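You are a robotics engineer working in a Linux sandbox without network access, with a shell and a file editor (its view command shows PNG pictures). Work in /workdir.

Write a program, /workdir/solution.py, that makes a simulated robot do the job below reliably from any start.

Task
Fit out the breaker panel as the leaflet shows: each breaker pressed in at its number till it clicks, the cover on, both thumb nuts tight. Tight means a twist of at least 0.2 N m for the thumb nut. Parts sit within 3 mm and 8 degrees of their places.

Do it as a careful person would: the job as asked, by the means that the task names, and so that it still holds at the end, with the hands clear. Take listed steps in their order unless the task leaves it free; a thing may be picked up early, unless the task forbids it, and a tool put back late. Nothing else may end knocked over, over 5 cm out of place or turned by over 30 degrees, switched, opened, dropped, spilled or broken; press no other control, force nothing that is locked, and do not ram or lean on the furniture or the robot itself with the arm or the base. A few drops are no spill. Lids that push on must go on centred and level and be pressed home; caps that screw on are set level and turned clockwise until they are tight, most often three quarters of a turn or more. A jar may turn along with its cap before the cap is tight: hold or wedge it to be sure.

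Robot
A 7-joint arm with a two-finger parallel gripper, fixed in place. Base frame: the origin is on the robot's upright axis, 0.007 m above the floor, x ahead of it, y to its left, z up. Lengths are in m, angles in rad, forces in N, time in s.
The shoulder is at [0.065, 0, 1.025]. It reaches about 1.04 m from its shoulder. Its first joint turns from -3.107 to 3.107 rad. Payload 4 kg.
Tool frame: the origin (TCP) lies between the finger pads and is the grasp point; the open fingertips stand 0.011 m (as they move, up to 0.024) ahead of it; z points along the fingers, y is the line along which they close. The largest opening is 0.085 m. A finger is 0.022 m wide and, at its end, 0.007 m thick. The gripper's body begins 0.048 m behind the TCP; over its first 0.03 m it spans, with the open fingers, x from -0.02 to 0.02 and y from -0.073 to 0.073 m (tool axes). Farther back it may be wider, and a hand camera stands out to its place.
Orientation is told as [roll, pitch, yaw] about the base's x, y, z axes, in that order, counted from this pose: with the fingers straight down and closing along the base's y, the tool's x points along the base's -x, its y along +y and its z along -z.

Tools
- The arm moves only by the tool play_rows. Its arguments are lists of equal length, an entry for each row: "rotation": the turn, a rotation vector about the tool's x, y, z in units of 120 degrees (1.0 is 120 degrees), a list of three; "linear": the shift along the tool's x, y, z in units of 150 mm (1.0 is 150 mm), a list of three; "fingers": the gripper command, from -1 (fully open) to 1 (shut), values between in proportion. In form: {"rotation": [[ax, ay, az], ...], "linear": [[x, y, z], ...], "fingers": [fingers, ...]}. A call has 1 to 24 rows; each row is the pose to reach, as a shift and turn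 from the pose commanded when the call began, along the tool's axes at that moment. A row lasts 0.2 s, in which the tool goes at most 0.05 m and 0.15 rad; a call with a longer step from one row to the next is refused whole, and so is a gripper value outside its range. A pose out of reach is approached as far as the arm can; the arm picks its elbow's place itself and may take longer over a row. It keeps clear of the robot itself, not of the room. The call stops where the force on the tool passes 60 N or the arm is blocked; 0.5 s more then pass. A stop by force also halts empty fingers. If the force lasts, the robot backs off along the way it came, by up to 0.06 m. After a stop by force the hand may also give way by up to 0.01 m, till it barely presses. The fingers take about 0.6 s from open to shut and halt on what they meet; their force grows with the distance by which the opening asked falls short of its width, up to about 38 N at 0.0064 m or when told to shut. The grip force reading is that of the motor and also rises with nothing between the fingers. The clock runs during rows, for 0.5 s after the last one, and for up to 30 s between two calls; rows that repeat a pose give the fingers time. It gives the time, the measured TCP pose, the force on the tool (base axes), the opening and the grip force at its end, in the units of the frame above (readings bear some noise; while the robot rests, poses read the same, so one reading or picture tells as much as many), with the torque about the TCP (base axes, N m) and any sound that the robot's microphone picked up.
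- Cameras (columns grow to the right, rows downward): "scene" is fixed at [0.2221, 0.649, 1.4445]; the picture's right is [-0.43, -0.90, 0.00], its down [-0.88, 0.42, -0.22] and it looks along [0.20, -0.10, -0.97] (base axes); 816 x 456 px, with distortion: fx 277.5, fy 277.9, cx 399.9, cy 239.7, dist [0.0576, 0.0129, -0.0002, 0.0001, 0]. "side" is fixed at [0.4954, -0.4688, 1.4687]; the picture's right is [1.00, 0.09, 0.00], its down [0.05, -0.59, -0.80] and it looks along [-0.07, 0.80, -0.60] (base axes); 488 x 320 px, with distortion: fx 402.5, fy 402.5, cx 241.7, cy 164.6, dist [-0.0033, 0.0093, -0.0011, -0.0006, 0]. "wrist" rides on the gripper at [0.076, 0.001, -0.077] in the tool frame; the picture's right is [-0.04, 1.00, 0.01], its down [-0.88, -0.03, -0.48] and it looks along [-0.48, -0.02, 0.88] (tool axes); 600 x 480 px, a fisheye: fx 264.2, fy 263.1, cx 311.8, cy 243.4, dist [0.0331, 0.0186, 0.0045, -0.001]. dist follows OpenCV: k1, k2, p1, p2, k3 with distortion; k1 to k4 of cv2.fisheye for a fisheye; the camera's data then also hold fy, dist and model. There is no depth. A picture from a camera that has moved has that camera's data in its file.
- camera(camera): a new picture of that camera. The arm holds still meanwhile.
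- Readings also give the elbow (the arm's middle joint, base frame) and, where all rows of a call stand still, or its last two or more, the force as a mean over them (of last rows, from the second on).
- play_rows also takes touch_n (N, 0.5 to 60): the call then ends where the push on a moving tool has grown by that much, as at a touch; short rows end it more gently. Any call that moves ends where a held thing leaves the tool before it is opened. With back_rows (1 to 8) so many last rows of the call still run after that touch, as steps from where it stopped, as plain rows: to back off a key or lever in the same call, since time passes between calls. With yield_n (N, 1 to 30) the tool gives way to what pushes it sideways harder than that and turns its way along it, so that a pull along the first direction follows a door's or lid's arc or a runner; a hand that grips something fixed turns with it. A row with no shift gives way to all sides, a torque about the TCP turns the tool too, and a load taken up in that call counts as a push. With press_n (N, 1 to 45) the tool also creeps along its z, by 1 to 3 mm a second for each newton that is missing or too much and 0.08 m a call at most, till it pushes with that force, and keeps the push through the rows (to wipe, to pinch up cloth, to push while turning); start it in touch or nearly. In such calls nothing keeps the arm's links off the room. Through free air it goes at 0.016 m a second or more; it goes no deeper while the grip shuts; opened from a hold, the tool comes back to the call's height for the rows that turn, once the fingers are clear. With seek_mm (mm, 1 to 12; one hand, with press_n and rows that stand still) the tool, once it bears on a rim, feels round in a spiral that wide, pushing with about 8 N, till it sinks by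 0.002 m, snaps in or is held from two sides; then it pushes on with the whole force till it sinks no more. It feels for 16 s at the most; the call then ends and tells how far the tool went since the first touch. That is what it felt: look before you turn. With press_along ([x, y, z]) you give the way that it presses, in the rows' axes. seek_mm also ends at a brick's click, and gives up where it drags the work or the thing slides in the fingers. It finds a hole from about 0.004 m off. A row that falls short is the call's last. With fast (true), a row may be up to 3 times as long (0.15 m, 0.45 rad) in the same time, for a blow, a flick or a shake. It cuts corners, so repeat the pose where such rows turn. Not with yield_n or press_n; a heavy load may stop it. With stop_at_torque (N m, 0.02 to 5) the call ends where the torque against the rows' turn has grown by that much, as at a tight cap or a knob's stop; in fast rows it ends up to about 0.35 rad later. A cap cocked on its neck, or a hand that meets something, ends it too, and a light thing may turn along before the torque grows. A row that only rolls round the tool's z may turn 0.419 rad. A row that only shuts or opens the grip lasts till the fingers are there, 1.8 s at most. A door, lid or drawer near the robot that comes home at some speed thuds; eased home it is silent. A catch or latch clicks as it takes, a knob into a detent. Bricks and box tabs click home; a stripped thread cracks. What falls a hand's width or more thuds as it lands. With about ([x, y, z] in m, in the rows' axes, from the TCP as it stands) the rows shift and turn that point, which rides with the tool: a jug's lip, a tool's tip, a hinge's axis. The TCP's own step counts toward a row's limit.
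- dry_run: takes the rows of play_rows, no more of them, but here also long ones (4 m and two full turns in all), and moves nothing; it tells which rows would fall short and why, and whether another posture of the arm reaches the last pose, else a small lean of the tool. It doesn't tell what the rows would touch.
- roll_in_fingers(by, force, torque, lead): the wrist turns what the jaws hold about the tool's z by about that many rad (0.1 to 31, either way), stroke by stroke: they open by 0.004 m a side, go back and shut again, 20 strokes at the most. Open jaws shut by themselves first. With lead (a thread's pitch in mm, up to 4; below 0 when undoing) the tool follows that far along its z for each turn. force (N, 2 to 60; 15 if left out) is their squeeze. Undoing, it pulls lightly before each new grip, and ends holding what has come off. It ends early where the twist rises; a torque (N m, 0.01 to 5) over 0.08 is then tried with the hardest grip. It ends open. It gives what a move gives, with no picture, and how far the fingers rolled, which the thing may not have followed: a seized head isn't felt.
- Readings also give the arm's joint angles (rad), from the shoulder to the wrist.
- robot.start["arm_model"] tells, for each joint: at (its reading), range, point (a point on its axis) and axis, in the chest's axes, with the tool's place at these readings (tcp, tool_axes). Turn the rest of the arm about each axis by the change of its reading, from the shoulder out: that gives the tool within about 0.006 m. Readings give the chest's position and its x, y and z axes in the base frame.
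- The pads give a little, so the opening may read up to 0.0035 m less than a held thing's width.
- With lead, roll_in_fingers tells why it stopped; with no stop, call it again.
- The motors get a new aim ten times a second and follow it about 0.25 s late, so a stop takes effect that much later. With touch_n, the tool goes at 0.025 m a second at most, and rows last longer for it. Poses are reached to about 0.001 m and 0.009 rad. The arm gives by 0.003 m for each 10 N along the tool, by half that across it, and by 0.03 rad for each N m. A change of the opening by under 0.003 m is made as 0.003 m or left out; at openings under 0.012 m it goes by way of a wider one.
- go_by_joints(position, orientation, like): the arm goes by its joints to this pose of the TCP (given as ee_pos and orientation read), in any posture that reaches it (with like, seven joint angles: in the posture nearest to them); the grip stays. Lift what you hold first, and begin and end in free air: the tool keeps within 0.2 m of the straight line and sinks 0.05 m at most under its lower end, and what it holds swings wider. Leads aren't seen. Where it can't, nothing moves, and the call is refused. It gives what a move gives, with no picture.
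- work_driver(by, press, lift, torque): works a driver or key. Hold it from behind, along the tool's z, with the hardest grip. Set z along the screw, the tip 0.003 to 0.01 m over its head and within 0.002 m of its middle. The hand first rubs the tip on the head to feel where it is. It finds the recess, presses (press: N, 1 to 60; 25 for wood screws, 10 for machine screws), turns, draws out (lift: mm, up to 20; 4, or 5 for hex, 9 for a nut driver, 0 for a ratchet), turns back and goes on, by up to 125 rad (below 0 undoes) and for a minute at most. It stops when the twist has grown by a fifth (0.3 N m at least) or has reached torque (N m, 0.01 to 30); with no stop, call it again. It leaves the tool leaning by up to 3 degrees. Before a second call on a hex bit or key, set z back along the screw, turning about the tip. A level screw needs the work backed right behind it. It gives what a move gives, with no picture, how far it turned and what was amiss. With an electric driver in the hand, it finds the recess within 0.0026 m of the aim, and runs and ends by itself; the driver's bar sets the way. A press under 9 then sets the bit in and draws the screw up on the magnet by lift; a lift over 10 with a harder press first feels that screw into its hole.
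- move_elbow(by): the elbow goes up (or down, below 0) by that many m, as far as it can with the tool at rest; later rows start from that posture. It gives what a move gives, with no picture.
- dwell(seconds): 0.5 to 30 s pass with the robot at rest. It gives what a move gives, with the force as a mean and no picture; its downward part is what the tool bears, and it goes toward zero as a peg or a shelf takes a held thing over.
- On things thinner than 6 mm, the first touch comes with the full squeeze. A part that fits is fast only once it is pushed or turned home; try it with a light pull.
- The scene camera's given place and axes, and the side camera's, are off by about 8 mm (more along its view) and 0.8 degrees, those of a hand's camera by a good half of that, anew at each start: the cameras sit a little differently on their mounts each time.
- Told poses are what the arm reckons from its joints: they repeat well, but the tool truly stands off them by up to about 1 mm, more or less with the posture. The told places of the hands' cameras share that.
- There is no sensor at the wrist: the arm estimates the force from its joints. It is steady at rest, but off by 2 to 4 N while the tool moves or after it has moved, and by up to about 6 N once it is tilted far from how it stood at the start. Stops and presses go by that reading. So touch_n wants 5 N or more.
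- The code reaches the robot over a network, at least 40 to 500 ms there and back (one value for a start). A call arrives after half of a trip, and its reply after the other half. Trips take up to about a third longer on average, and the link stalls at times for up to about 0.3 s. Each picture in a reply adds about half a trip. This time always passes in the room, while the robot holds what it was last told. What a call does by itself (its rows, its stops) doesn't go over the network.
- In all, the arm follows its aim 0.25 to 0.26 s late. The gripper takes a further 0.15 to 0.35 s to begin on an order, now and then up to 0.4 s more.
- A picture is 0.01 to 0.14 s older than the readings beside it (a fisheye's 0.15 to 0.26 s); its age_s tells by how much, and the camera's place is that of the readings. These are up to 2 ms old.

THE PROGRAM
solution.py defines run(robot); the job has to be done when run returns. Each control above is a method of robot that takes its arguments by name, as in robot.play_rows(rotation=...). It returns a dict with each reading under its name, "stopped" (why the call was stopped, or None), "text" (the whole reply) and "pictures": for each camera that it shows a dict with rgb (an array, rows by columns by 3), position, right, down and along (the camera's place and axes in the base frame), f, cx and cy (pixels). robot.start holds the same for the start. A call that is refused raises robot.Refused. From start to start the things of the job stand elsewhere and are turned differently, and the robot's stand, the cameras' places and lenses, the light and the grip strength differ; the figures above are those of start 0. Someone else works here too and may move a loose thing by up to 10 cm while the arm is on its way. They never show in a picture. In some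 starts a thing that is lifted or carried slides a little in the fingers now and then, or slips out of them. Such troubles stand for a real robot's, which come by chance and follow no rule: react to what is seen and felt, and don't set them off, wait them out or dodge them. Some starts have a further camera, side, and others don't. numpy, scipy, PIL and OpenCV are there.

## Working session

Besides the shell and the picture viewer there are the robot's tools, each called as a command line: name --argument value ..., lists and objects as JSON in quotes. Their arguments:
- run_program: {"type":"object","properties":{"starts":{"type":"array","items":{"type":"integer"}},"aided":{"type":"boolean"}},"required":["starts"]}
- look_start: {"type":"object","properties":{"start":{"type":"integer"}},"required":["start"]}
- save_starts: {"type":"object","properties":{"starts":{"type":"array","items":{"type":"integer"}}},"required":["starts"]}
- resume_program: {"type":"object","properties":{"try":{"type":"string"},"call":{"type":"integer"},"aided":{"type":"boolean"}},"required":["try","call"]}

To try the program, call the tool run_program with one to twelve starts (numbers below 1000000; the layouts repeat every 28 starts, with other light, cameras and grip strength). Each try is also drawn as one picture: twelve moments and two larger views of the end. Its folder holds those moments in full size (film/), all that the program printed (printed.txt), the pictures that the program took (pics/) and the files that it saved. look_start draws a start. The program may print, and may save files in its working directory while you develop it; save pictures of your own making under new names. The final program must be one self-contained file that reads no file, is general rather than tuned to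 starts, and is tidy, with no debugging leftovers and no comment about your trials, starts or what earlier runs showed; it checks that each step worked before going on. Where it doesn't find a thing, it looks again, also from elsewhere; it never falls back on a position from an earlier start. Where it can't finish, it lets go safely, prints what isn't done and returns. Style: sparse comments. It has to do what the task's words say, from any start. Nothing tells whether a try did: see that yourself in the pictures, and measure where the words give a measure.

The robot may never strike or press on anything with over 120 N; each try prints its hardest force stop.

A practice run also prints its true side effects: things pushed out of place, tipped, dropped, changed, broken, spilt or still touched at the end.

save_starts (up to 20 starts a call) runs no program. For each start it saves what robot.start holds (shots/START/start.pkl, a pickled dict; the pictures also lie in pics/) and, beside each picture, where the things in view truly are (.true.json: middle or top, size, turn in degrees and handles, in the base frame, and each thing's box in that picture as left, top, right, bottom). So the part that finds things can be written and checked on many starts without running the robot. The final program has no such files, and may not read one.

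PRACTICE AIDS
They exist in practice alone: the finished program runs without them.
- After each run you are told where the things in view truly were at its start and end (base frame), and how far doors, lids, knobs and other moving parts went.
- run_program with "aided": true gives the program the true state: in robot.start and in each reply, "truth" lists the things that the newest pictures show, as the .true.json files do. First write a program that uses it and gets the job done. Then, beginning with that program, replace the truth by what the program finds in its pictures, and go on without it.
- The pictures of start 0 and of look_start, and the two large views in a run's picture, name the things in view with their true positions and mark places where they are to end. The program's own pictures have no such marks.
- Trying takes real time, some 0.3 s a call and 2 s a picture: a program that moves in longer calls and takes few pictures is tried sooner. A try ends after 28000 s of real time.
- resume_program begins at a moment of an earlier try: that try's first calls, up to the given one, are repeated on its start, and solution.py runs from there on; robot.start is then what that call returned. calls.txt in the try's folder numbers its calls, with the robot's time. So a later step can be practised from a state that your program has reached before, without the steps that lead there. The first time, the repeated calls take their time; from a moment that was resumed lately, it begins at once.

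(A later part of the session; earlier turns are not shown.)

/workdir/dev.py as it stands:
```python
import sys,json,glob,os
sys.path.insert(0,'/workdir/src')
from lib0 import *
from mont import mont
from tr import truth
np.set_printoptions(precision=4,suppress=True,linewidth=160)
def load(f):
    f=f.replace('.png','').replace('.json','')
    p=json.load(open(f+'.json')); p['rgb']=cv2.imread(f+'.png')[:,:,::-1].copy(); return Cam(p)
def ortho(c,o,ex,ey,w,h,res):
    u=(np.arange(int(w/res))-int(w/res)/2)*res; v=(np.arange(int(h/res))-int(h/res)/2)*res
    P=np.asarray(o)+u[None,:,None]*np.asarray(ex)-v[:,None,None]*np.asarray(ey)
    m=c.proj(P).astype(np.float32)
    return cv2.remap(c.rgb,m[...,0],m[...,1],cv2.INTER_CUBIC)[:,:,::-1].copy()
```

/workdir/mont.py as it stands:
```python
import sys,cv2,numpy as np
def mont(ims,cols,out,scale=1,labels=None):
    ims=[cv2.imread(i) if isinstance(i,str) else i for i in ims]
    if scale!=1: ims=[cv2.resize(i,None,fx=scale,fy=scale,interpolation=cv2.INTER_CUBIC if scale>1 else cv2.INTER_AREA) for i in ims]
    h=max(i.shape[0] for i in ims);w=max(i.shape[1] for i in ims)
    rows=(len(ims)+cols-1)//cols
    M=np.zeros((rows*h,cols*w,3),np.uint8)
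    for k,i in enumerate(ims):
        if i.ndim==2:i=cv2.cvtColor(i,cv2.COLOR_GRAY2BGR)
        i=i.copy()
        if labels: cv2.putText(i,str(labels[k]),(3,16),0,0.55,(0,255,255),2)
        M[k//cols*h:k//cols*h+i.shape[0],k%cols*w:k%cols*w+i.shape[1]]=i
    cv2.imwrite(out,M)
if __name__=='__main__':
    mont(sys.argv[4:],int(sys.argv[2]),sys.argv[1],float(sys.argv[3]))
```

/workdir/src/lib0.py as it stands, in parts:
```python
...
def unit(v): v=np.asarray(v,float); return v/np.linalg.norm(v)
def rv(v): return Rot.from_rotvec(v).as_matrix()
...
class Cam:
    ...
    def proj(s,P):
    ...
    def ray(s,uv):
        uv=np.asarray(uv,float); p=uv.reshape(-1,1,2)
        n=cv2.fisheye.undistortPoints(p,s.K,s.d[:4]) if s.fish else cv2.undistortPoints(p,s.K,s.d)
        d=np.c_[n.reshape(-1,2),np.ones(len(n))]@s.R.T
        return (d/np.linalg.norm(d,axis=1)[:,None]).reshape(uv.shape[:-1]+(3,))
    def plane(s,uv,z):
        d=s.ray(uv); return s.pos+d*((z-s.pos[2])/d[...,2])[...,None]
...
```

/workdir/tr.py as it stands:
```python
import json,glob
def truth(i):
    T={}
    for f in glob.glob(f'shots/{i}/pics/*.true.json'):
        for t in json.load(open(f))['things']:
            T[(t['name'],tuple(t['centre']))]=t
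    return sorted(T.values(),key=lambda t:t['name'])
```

View /workdir/v/a.png

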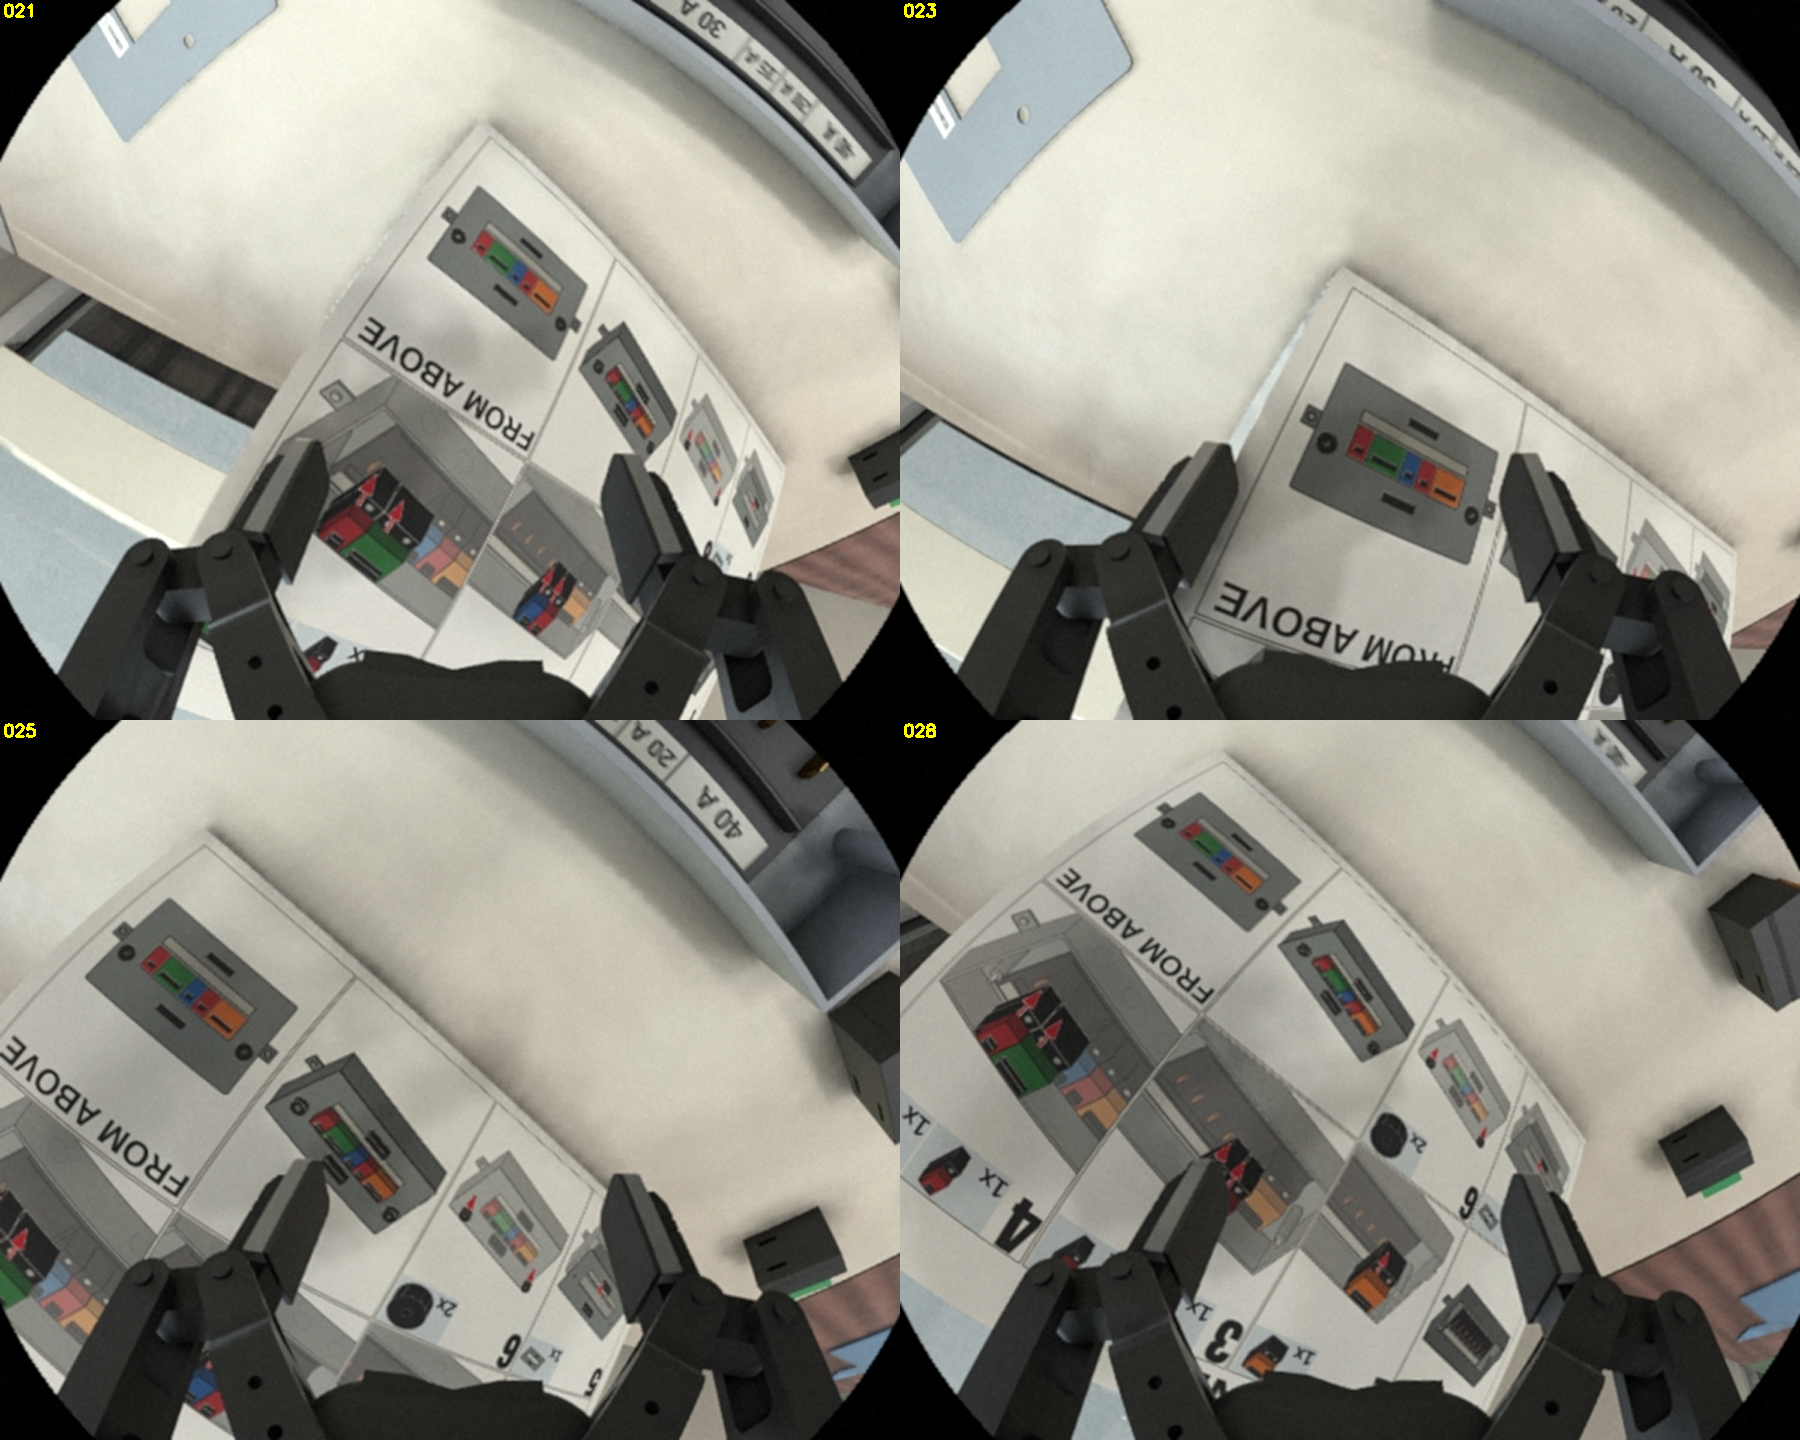

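View /workdir/v/b.png

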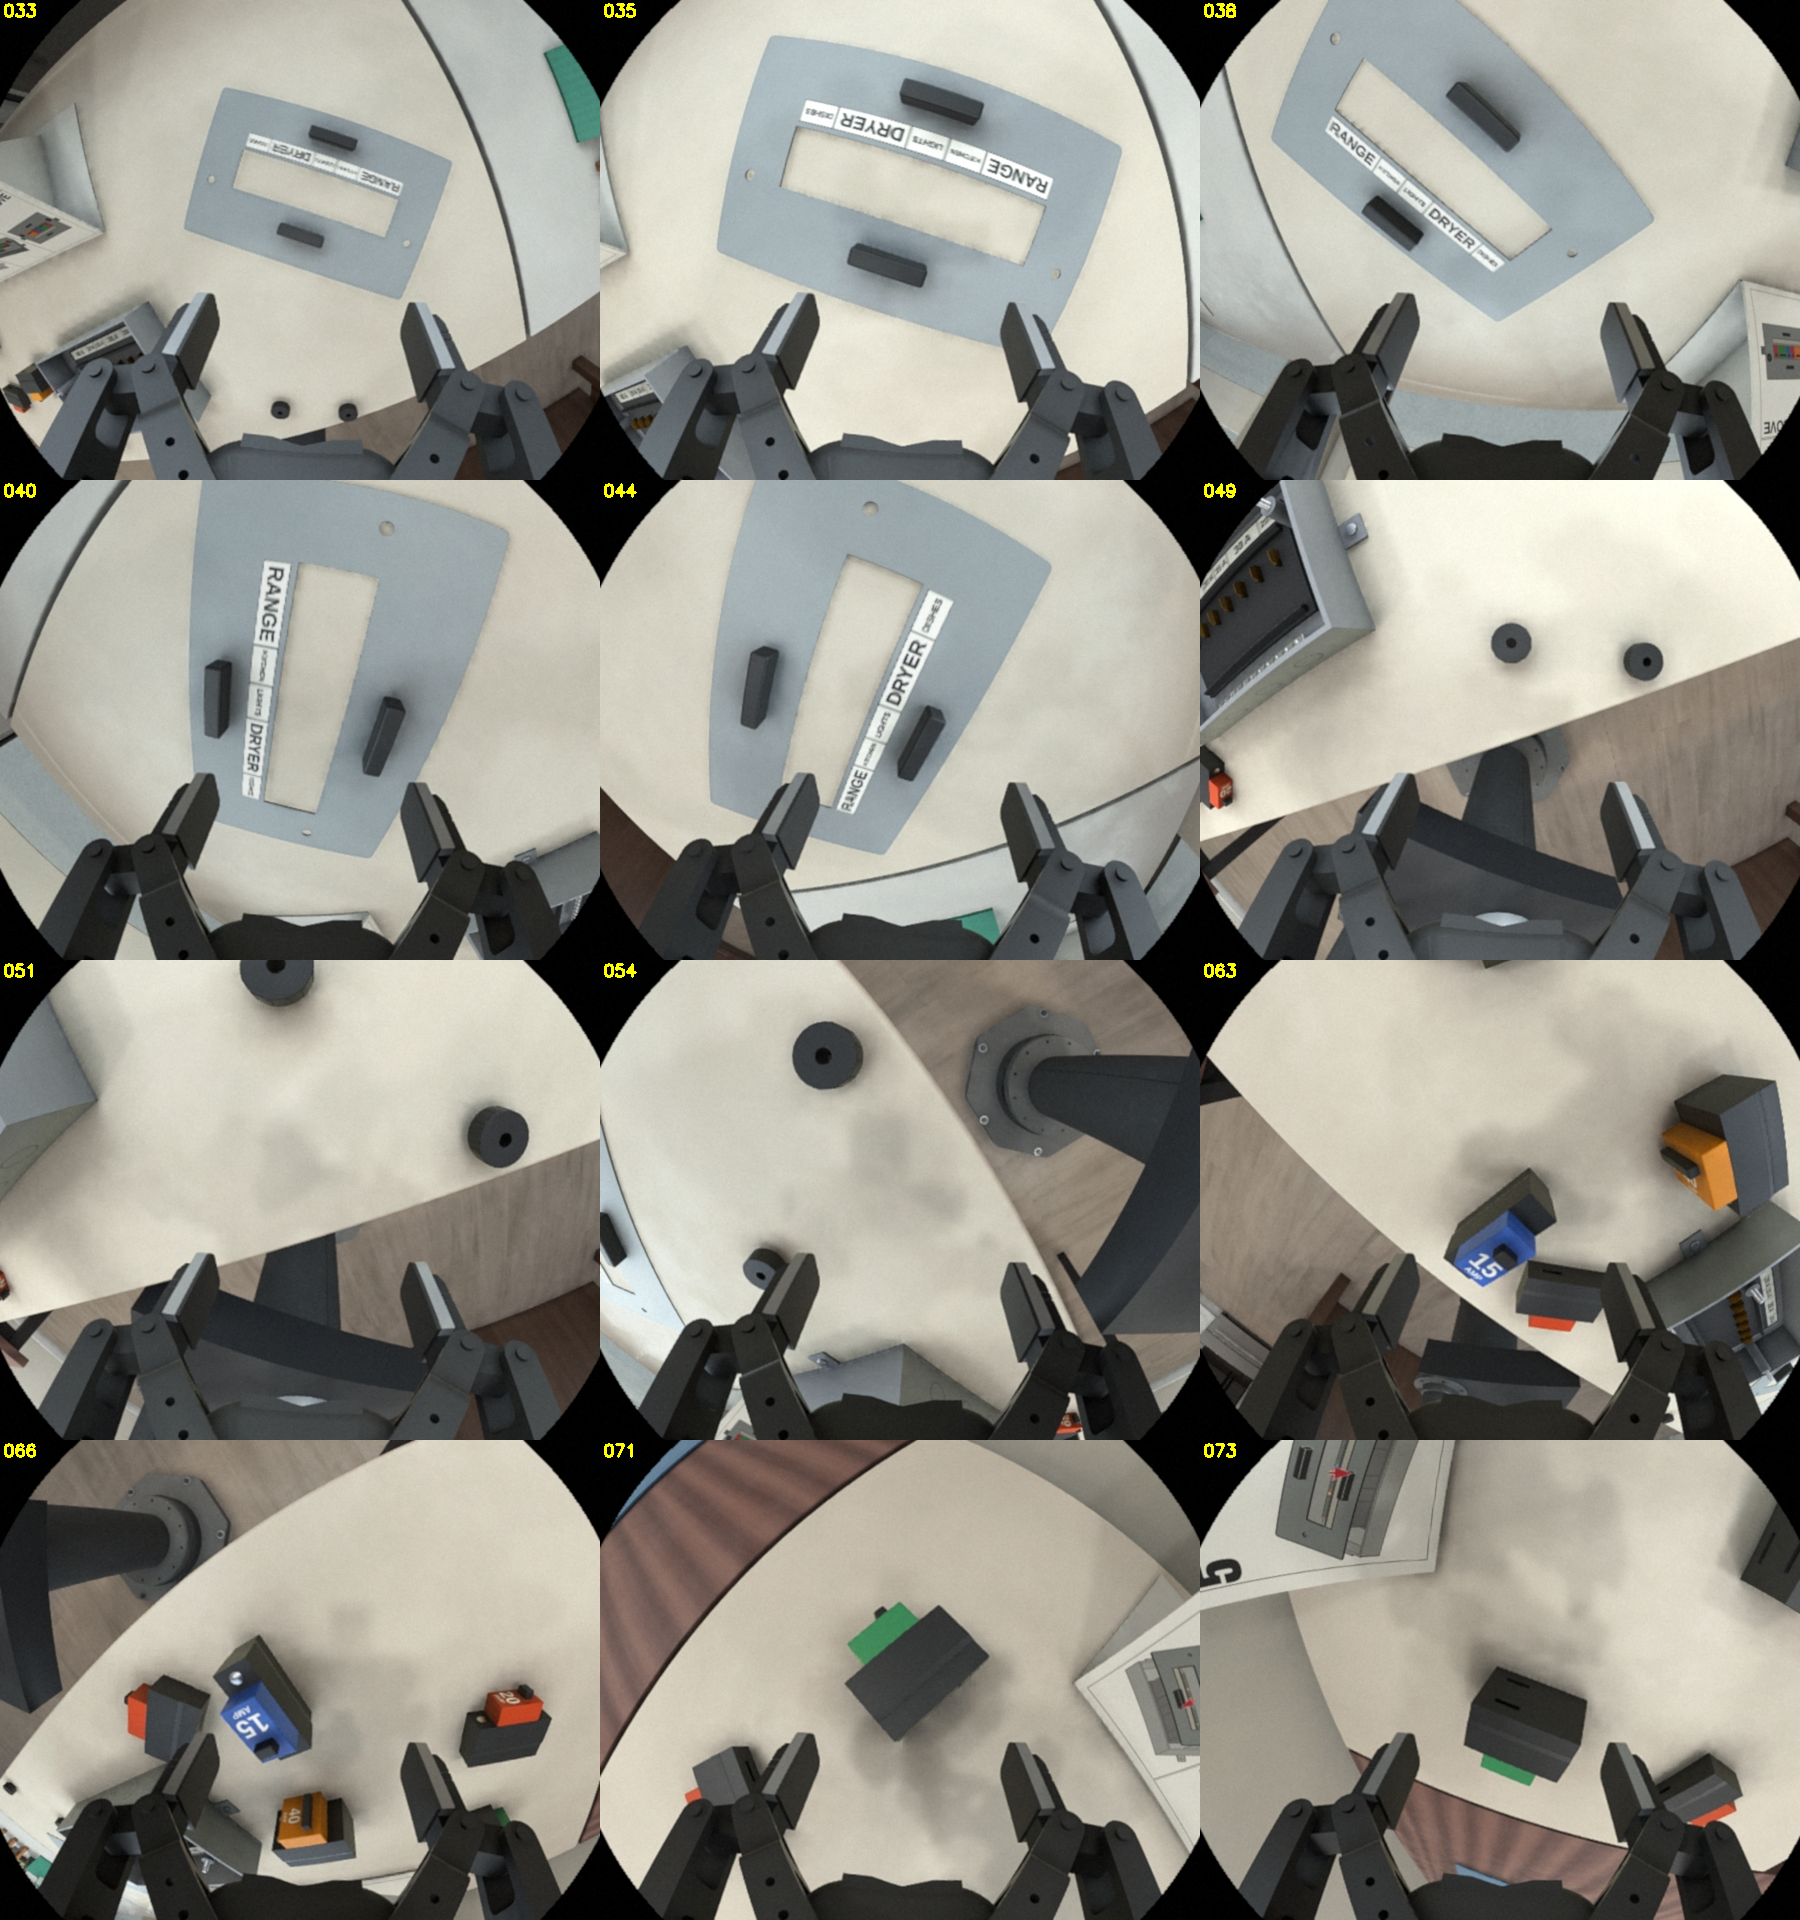

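```bash
cd /workdir && cat > ba0.py <<'E'
from dev import *
from scipy.optimize import least_squares
D='runs/005_start17/pics/'
names=['033','035','038','040','044']
C={n:load(D+n+'_wrist') for n in names}
obs={ # holes: A near DISHES, B near RANGE ; window corners
'A':{'033':(211,179),'035':(149.5,175),'038':(371.5,252),'040':(306,352),'044':(270.5,28)},
'B':{'033':(406.5,243),'035':(456,273.5),'038':(135,38),'040':(386.5,47.5)},
'w1':{'033':(233,188),'035':(180,185),'038':(351,229),'040':(316,332),'044':(247,74)},
'w2':{'033':(243,150),'035':(196,126),'038':(310,259),'040':(265,321),'044':(323,103)},
'w3':{'033':(399,200),'035':(446,206),'038':(135,110),'040':(299,82)},
'w4':{'033':(385,237),'035':(424,266),'038':(164,59),'040':(379,96)},
}
def corr(c,h):
    import copy; c=copy.copy(c); c.pos=c.pos+c.R@h[:3]; c.R=c.R@rv(h[3:]); return c
K=list(obs)
X0=np.array([C['035'].plane(obs[k]['035'],.746) for k in K])
def f(x):
    X=x[6:].reshape(-1,3)
    return np.concatenate([corr(C[n],x[:6]).proj(X[i])-uv for i,k in enumerate(K) for n,uv in obs[k].items()])
if __name__=='__main__':
    r=least_squares(f,np.r_[np.zeros(6),X0.ravel()],x_scale=1e-3)
    print(r.x[:6],r.x[6:].reshape(-1,3),r.fun.std(),f(np.r_[np.zeros(6),r.x[6:]]).std())
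    h=r.x[:6]; X=r.x[6:].reshape(-1,3); np.save('h17.npy',h)
    ex=unit((X[0]-X[1])*[1,1,0]); ey=np.cross(Z,ex); o=(X[0]+X[1])/2; print(o,ex,np.linalg.norm(X[0]-X[1]))
    def grid(im,res,step=.01):
        H,W=im.shape[:2]
        for k in range(-30,31):
            x=int(round(W/2+k*step/res)); y=int(round(H/2-k*step/res))
            cv2.line(im,(x,0),(x,8),(0,0,255)); cv2.putText(im,str(k),(x-6,20),0,.35,(0,0,255))
            cv2.line(im,(0,y),(8,y),(0,0,255)); cv2.putText(im,str(k),(10,y+4),0,.35,(0,0,255))
        return im
    a=grid(ortho(corr(C['035'],h),o,ex,ey,.32,.22,.00025),.00025)
    cv2.imwrite('v/a.png',a)
    g=[D+n+'_wrist.png' for n in ['005','007','010','012','016','018']]
    mont(g,2,'v/b.png',1.4,[x[-13:-10] for x in g])
E
python3 ba0.py
```

```text
[ 0.006  -0.0026  0.0073 -0.0027 -0.0126  0.0068] [[0.6484 0.3272 0.739 ]
 [0.6563 0.0897 0.7375]
 [0.6473 0.2991 0.7387]
 [0.6915 0.3011 0.7386]
 [0.6981 0.119  0.7381]
 [0.6535 0.1168 0.737 ]] 0.5124140488348865 4.511359646200399
[0.6524 0.2084 0.7382] [-0.0332  0.9994  0.    ] 0.23764606456082343
```

View /workdir/v/a.png

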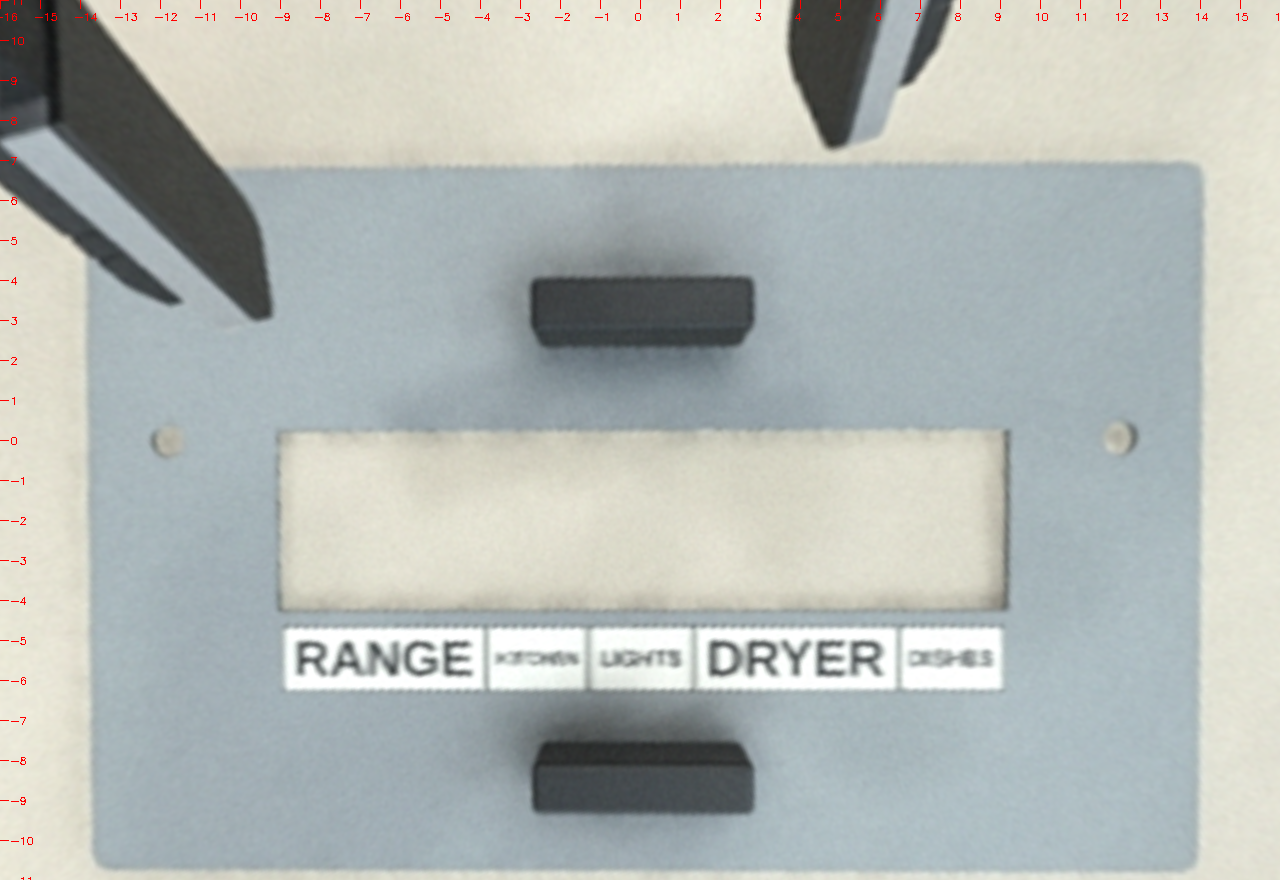

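View /workdir/v/b.png

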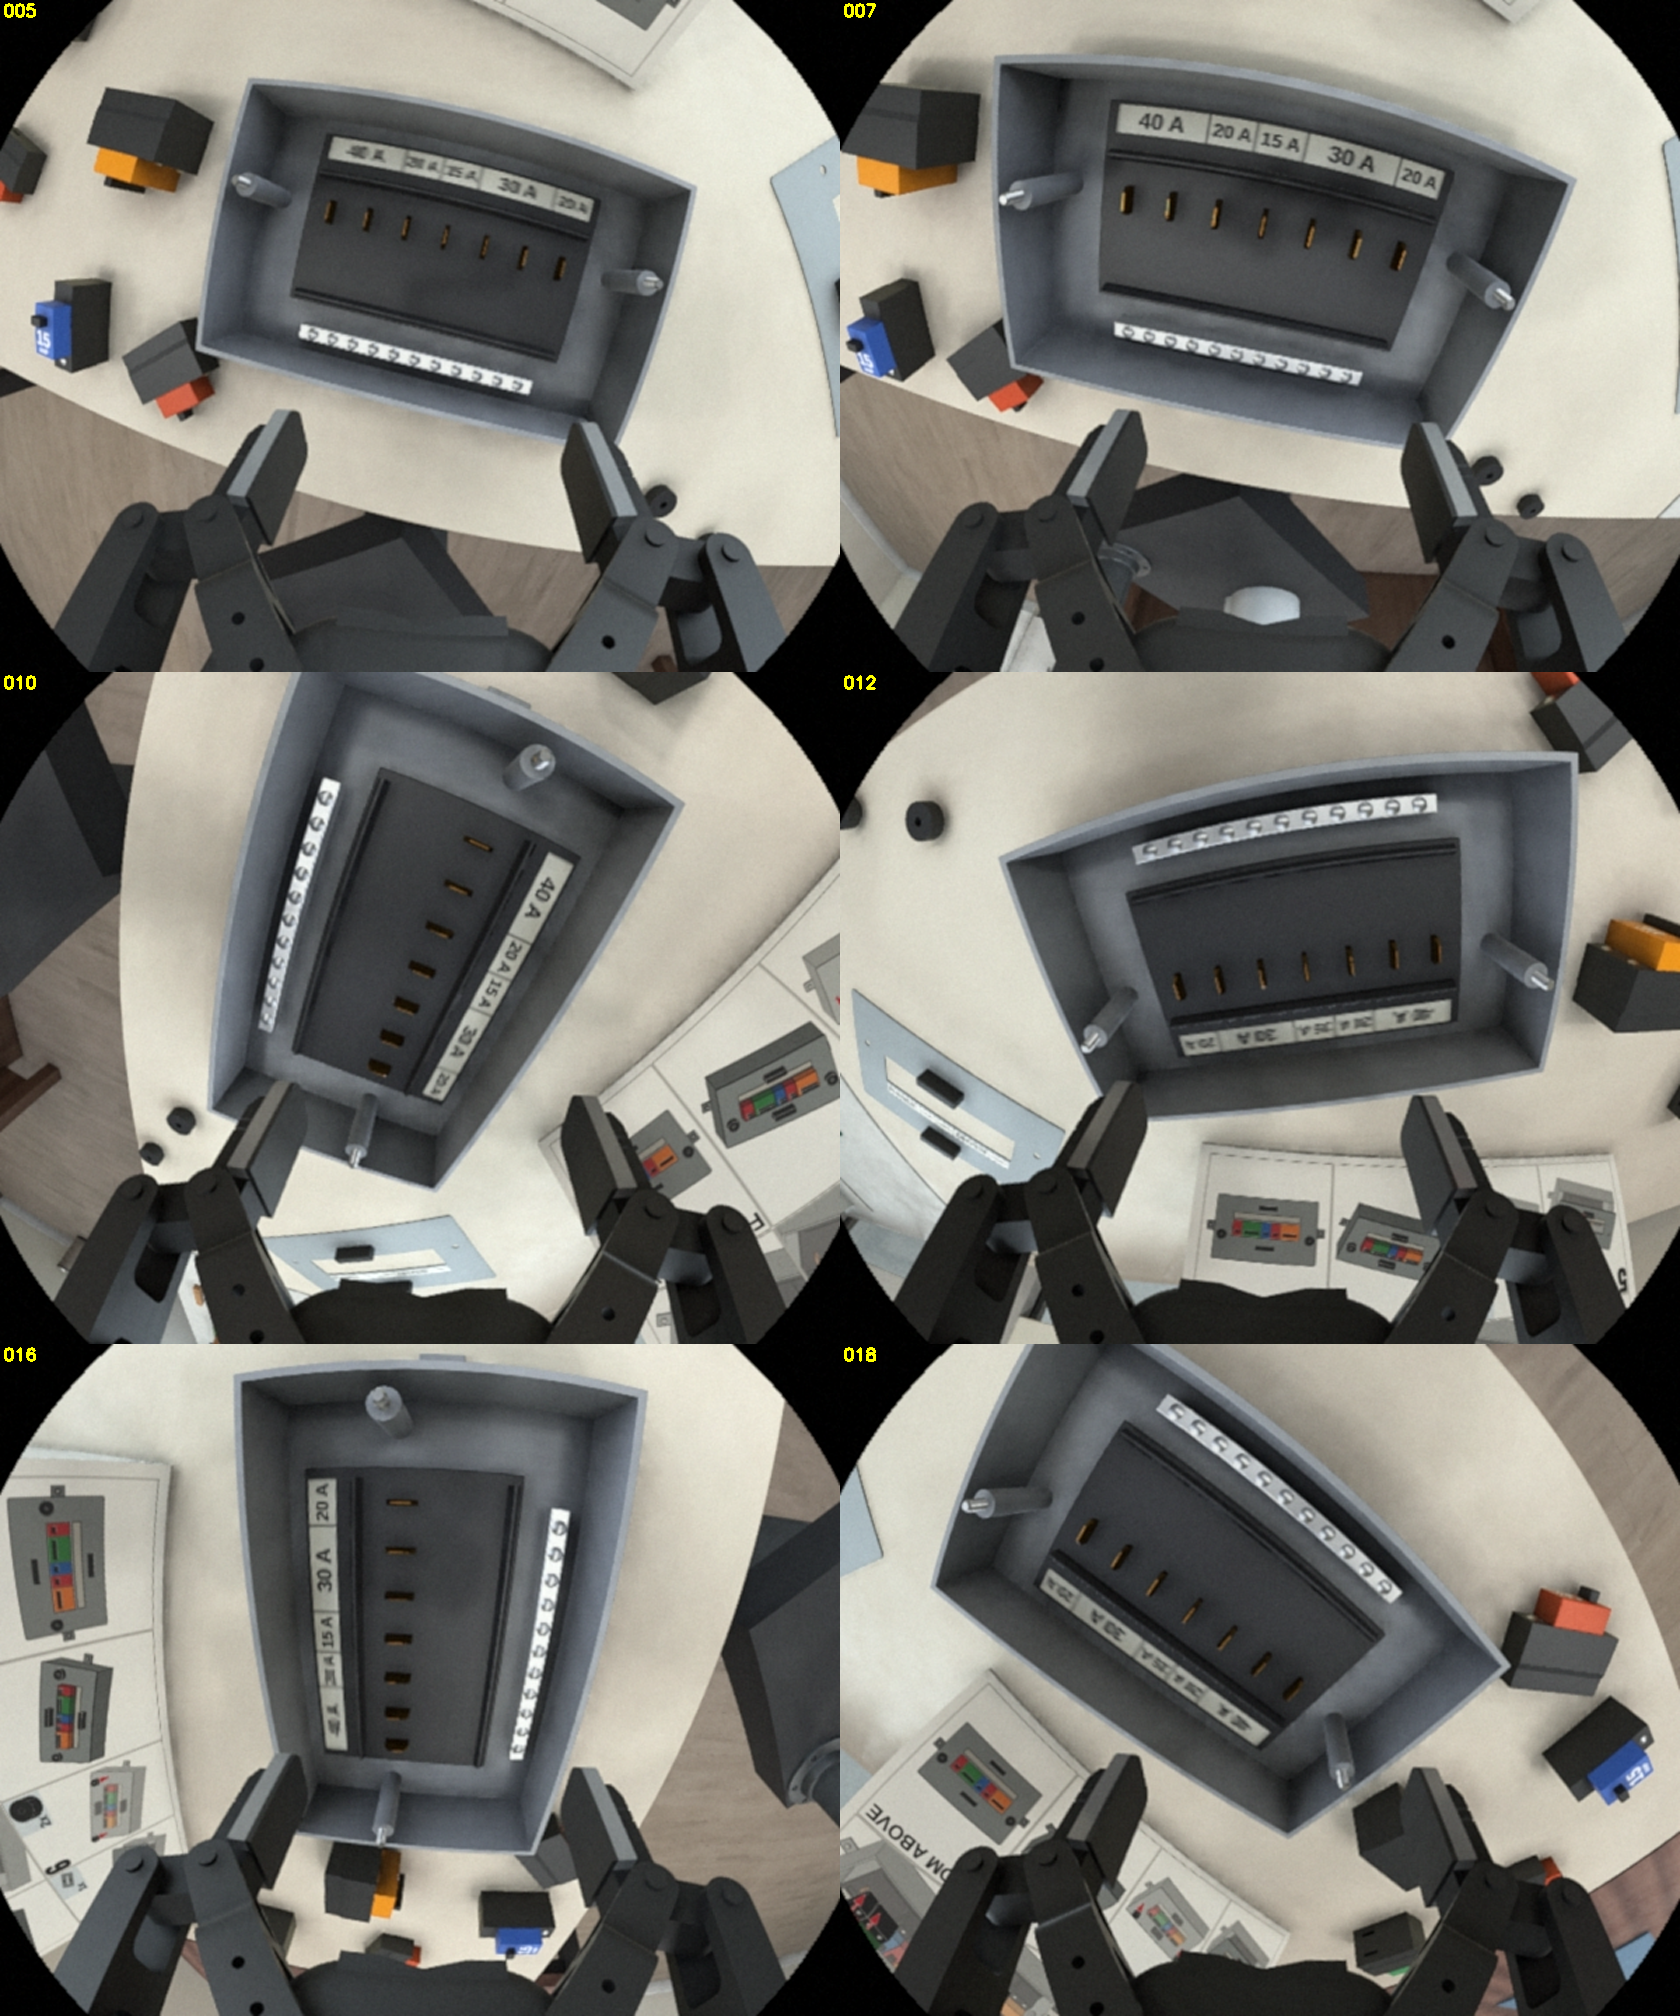

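```bash
cd /workdir && cat > ba1.py <<'E'
from ba0 import *
import ba0
org={'005':(0,0),'007':(840,0),'010':(0,672),'012':(840,672),'016':(0,1344),'018':(840,1344)}
for n in org: C[n]=load(D+n+'_wrist')
o2={
'rimFL':{'005':(248,79),'007':(994,57),'010':(685,804),'012':(1542,1069),'018':(1288,1837)},
'rimFR':{'005':(696,187),'007':(1576,180),'010':(436,1191),'016':(234,1375),'018':(930,1587)},
'rimNL':{'005':(196,348),'007':(1010,367),'012':(1578,754),'016':(541,1853),'018':(1510,1665)},
'rimNR':{'010':(208,1109),'012':(999,858),'016':(648,1391)},
'studL':{'005':(235,180),'007':(1001,200),'010':(539,760),'012':(1550,983),'016':(381,1840),'018':(1344,1784)},
'studR':{'005':(660,284),'007':(1512,305),'010':(355,1163),'012':(1085,1049),'016':(383,1394),'018':(965,1506)},
'labFL':{'005':(333,137),'007':(1119,104),'010':(573,862),'012':(1451,1020),'016':(326,1749),'018':(1256,1744)},
'labNL':{'005':(328,161),'007':(1116,132),'010':(548,850),'012':(1451,1000),'016':(346,1750),'018':(1270,1728)},
'labFR':{'005':(595,199),'007':(1445,168),'012':(1183,1055),'016':(309,1479),'018':(1041,1583)},
'labNR':{'005':(590,222),'007':(1436,196),'012':(1178,1036),'016':(336,1479),'018':(1055,1567)},
'barFL':{'005':(302,324),'007':(1114,323),'010':(340,783),'012':(1437,811),'016':(509,1759),'018':(1392,1602)},
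'barFR':{'005':(532,381),'007':(1362,371),'010':(272,1031),'012':(1137,864),'016':(551,1509),'018':(1157,1408)},
'barNL':{'005':(299,338),'007':(1114,336),'010':(324,778),'012':(1436,794),'016':(523,1759),'018':(1402,1590)},
'stab1':{'005':(327,210),'007':(1123,199),'010':(479,843),'012':(1439,952),'016':(396,1750),'018':(1294,1691)},
'stab7':{'005':(562,268),'007':(1402,256),'010':(379,1072),'012':(1175,989),'016':(401,1502),'018':(1083,1530)},
'baseFL':{'005':(326,133),'007':(1112,99),'010':(581,856),'016':(305,1469+0)},
'baseNL':{'005':(291,295),'007':(1099,290),'010':(379,767),'012':(1461,839),'018':(1387,1636)},
'baseNR':{'005':(558,361),'007':(1391,349),'010':(294,1052),'012':(1127,891),'016':(524,1476),'018':(1126,1420)},
}
del o2['baseFL']['016']
for k in o2: obs[k]={n:((np.array(uv)-org[n])+.5)/1.4-.5 for n,uv in o2[k].items()}
D4='runs/004_start17/pics/'
org4={'002':(0,0),'004':(600,0),'007':(1200,0),'009':(0,480),'011':(600,480),'014':(1200,480),'016':(0,960)}
for n in org4: C['b'+n]=load(D4+n+'_wrist')
o4={'rimNR':{'002':(202,192),'004':(716,145),'007':(1284,165),'009':(123,616),'011':(695,591),'014':(1333,658)},
'rimNL':{'002':(401,182),'004':(1084,125),'007':(1722,144),'009':(473,598),'011':(1073,644),'014':(1699,561)},
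'rimFL':{'009':(514,828),'004':(1091,353),'016':(436,1034)},'rimFR':{'016':(186,1040)},
'studL':{'004':(1087,271),'007':(1678,303),'009':(497,731),'011':(1060,763)},'studR':{'004':(727,287),'007':(1339,315),'009':(109,749),'011':(734,807),'014':(1350,772)}}
for k in o4: obs[k].update({'b'+n:np.array(uv)-org4[n] for n,uv in o4[k].items()})
K[:]=list(obs)
def tri(cs,uvs):
    A=np.zeros((3,3));b=np.zeros(3)
    for c,uv in zip(cs,uvs):
        d=c.ray(uv); M=np.eye(3)-np.outer(d,d); A+=M; b+=M@c.pos
    return np.linalg.solve(A,b)
if __name__=='__main__':
    X0=np.array([tri([C[n] for n in obs[k]],obs[k].values()) for k in K])
    r=least_squares(f,np.r_[np.zeros(6),X0.ravel()],x_scale=1e-3,loss='soft_l1')
    h=r.x[:6]; X=dict(zip(K,r.x[6:].reshape(-1,3))); np.save('h17.npy',h); print(h,r.fun.std())
    o=sum(X[k] for k in K if 'rim' in k)/4; o[2]=.7443; ex=unit((X['rimFR']+X['rimNR']-X['rimFL']-X['rimNL'])*[1,1,0]); R=np.array([ex,np.cross(Z,ex),Z]).T
    print(o,np.arctan2(ex[1],ex[0]))
    for k in K: print(k,(X[k]-o)@R*1e3)
    ims=[cv2.imread(D4+'021_wrist.png')[130:330,190:390],cv2.imread(D4+'023_wrist.png')[130:330,230:430],cv2.imread(D4+'023_wrist.png')[100:300,30:230],cv2.imread(D+'071_wrist.png')[130:330,220:420],cv2.imread(D+'073_wrist.png')[180:380,220:420],cv2.imread(D+'016_wrist.png')[0:200,180:380]]
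    mont(ims,3,'v/a.png',3)
    g=[D+n+'_wrist.png' for n in ['082','084','086','089','091','093']]
    mont(g,3,'v/b.png',1)
E
python3 ba1.py
```

```text
[ 0.004   0.0001  0.0022 -0.001  -0.001  -0.0034] 1.0402258892160956
[0.3006 0.4015 0.7443] -0.7556780099143179
A [303.1896 182.4413  -0.2343]
B [473.8511  17.1097  -0.5391]
w1 [321.8664 161.3517  -0.2689]
w2 [352.2558 193.5184  -0.4554]
w3 [483.3656  67.1804  -0.3093]
w4 [453.0717  34.3789  -1.6875]
rimFL [-135.6078   84.8726   55.9978]
rimFR [135.3416  85.2079  56.0561]
rimNL [-136.0897  -84.8726   56.0932]
rimNR [136.356  -85.2079  55.2905]
studL [-117.8195   19.8388   68.1741]
studR [119.341   20.4435  67.7514]
labFL [-89.8513  67.9902  10.1809]
labNL [-89.3753  52.3467  10.0101]
labFR [91.0134 70.2099  5.866 ]
labNR [90.199  53.8896  6.6675]
barFL [-80.2852 -61.4251  17.2724]
barFR [ 80.509  -60.6616  16.1018]
barNL [-79.9267 -70.5725  17.7276]
stab1 [-77.679   16.4202  18.7466]
stab7 [78.1938 16.7135 17.4136]
baseFL [-95.7458  70.5908   7.9995]
baseNL [-95.3532 -45.4572   9.5373]
baseNR [ 96.6636 -45.7545   5.8352]
```

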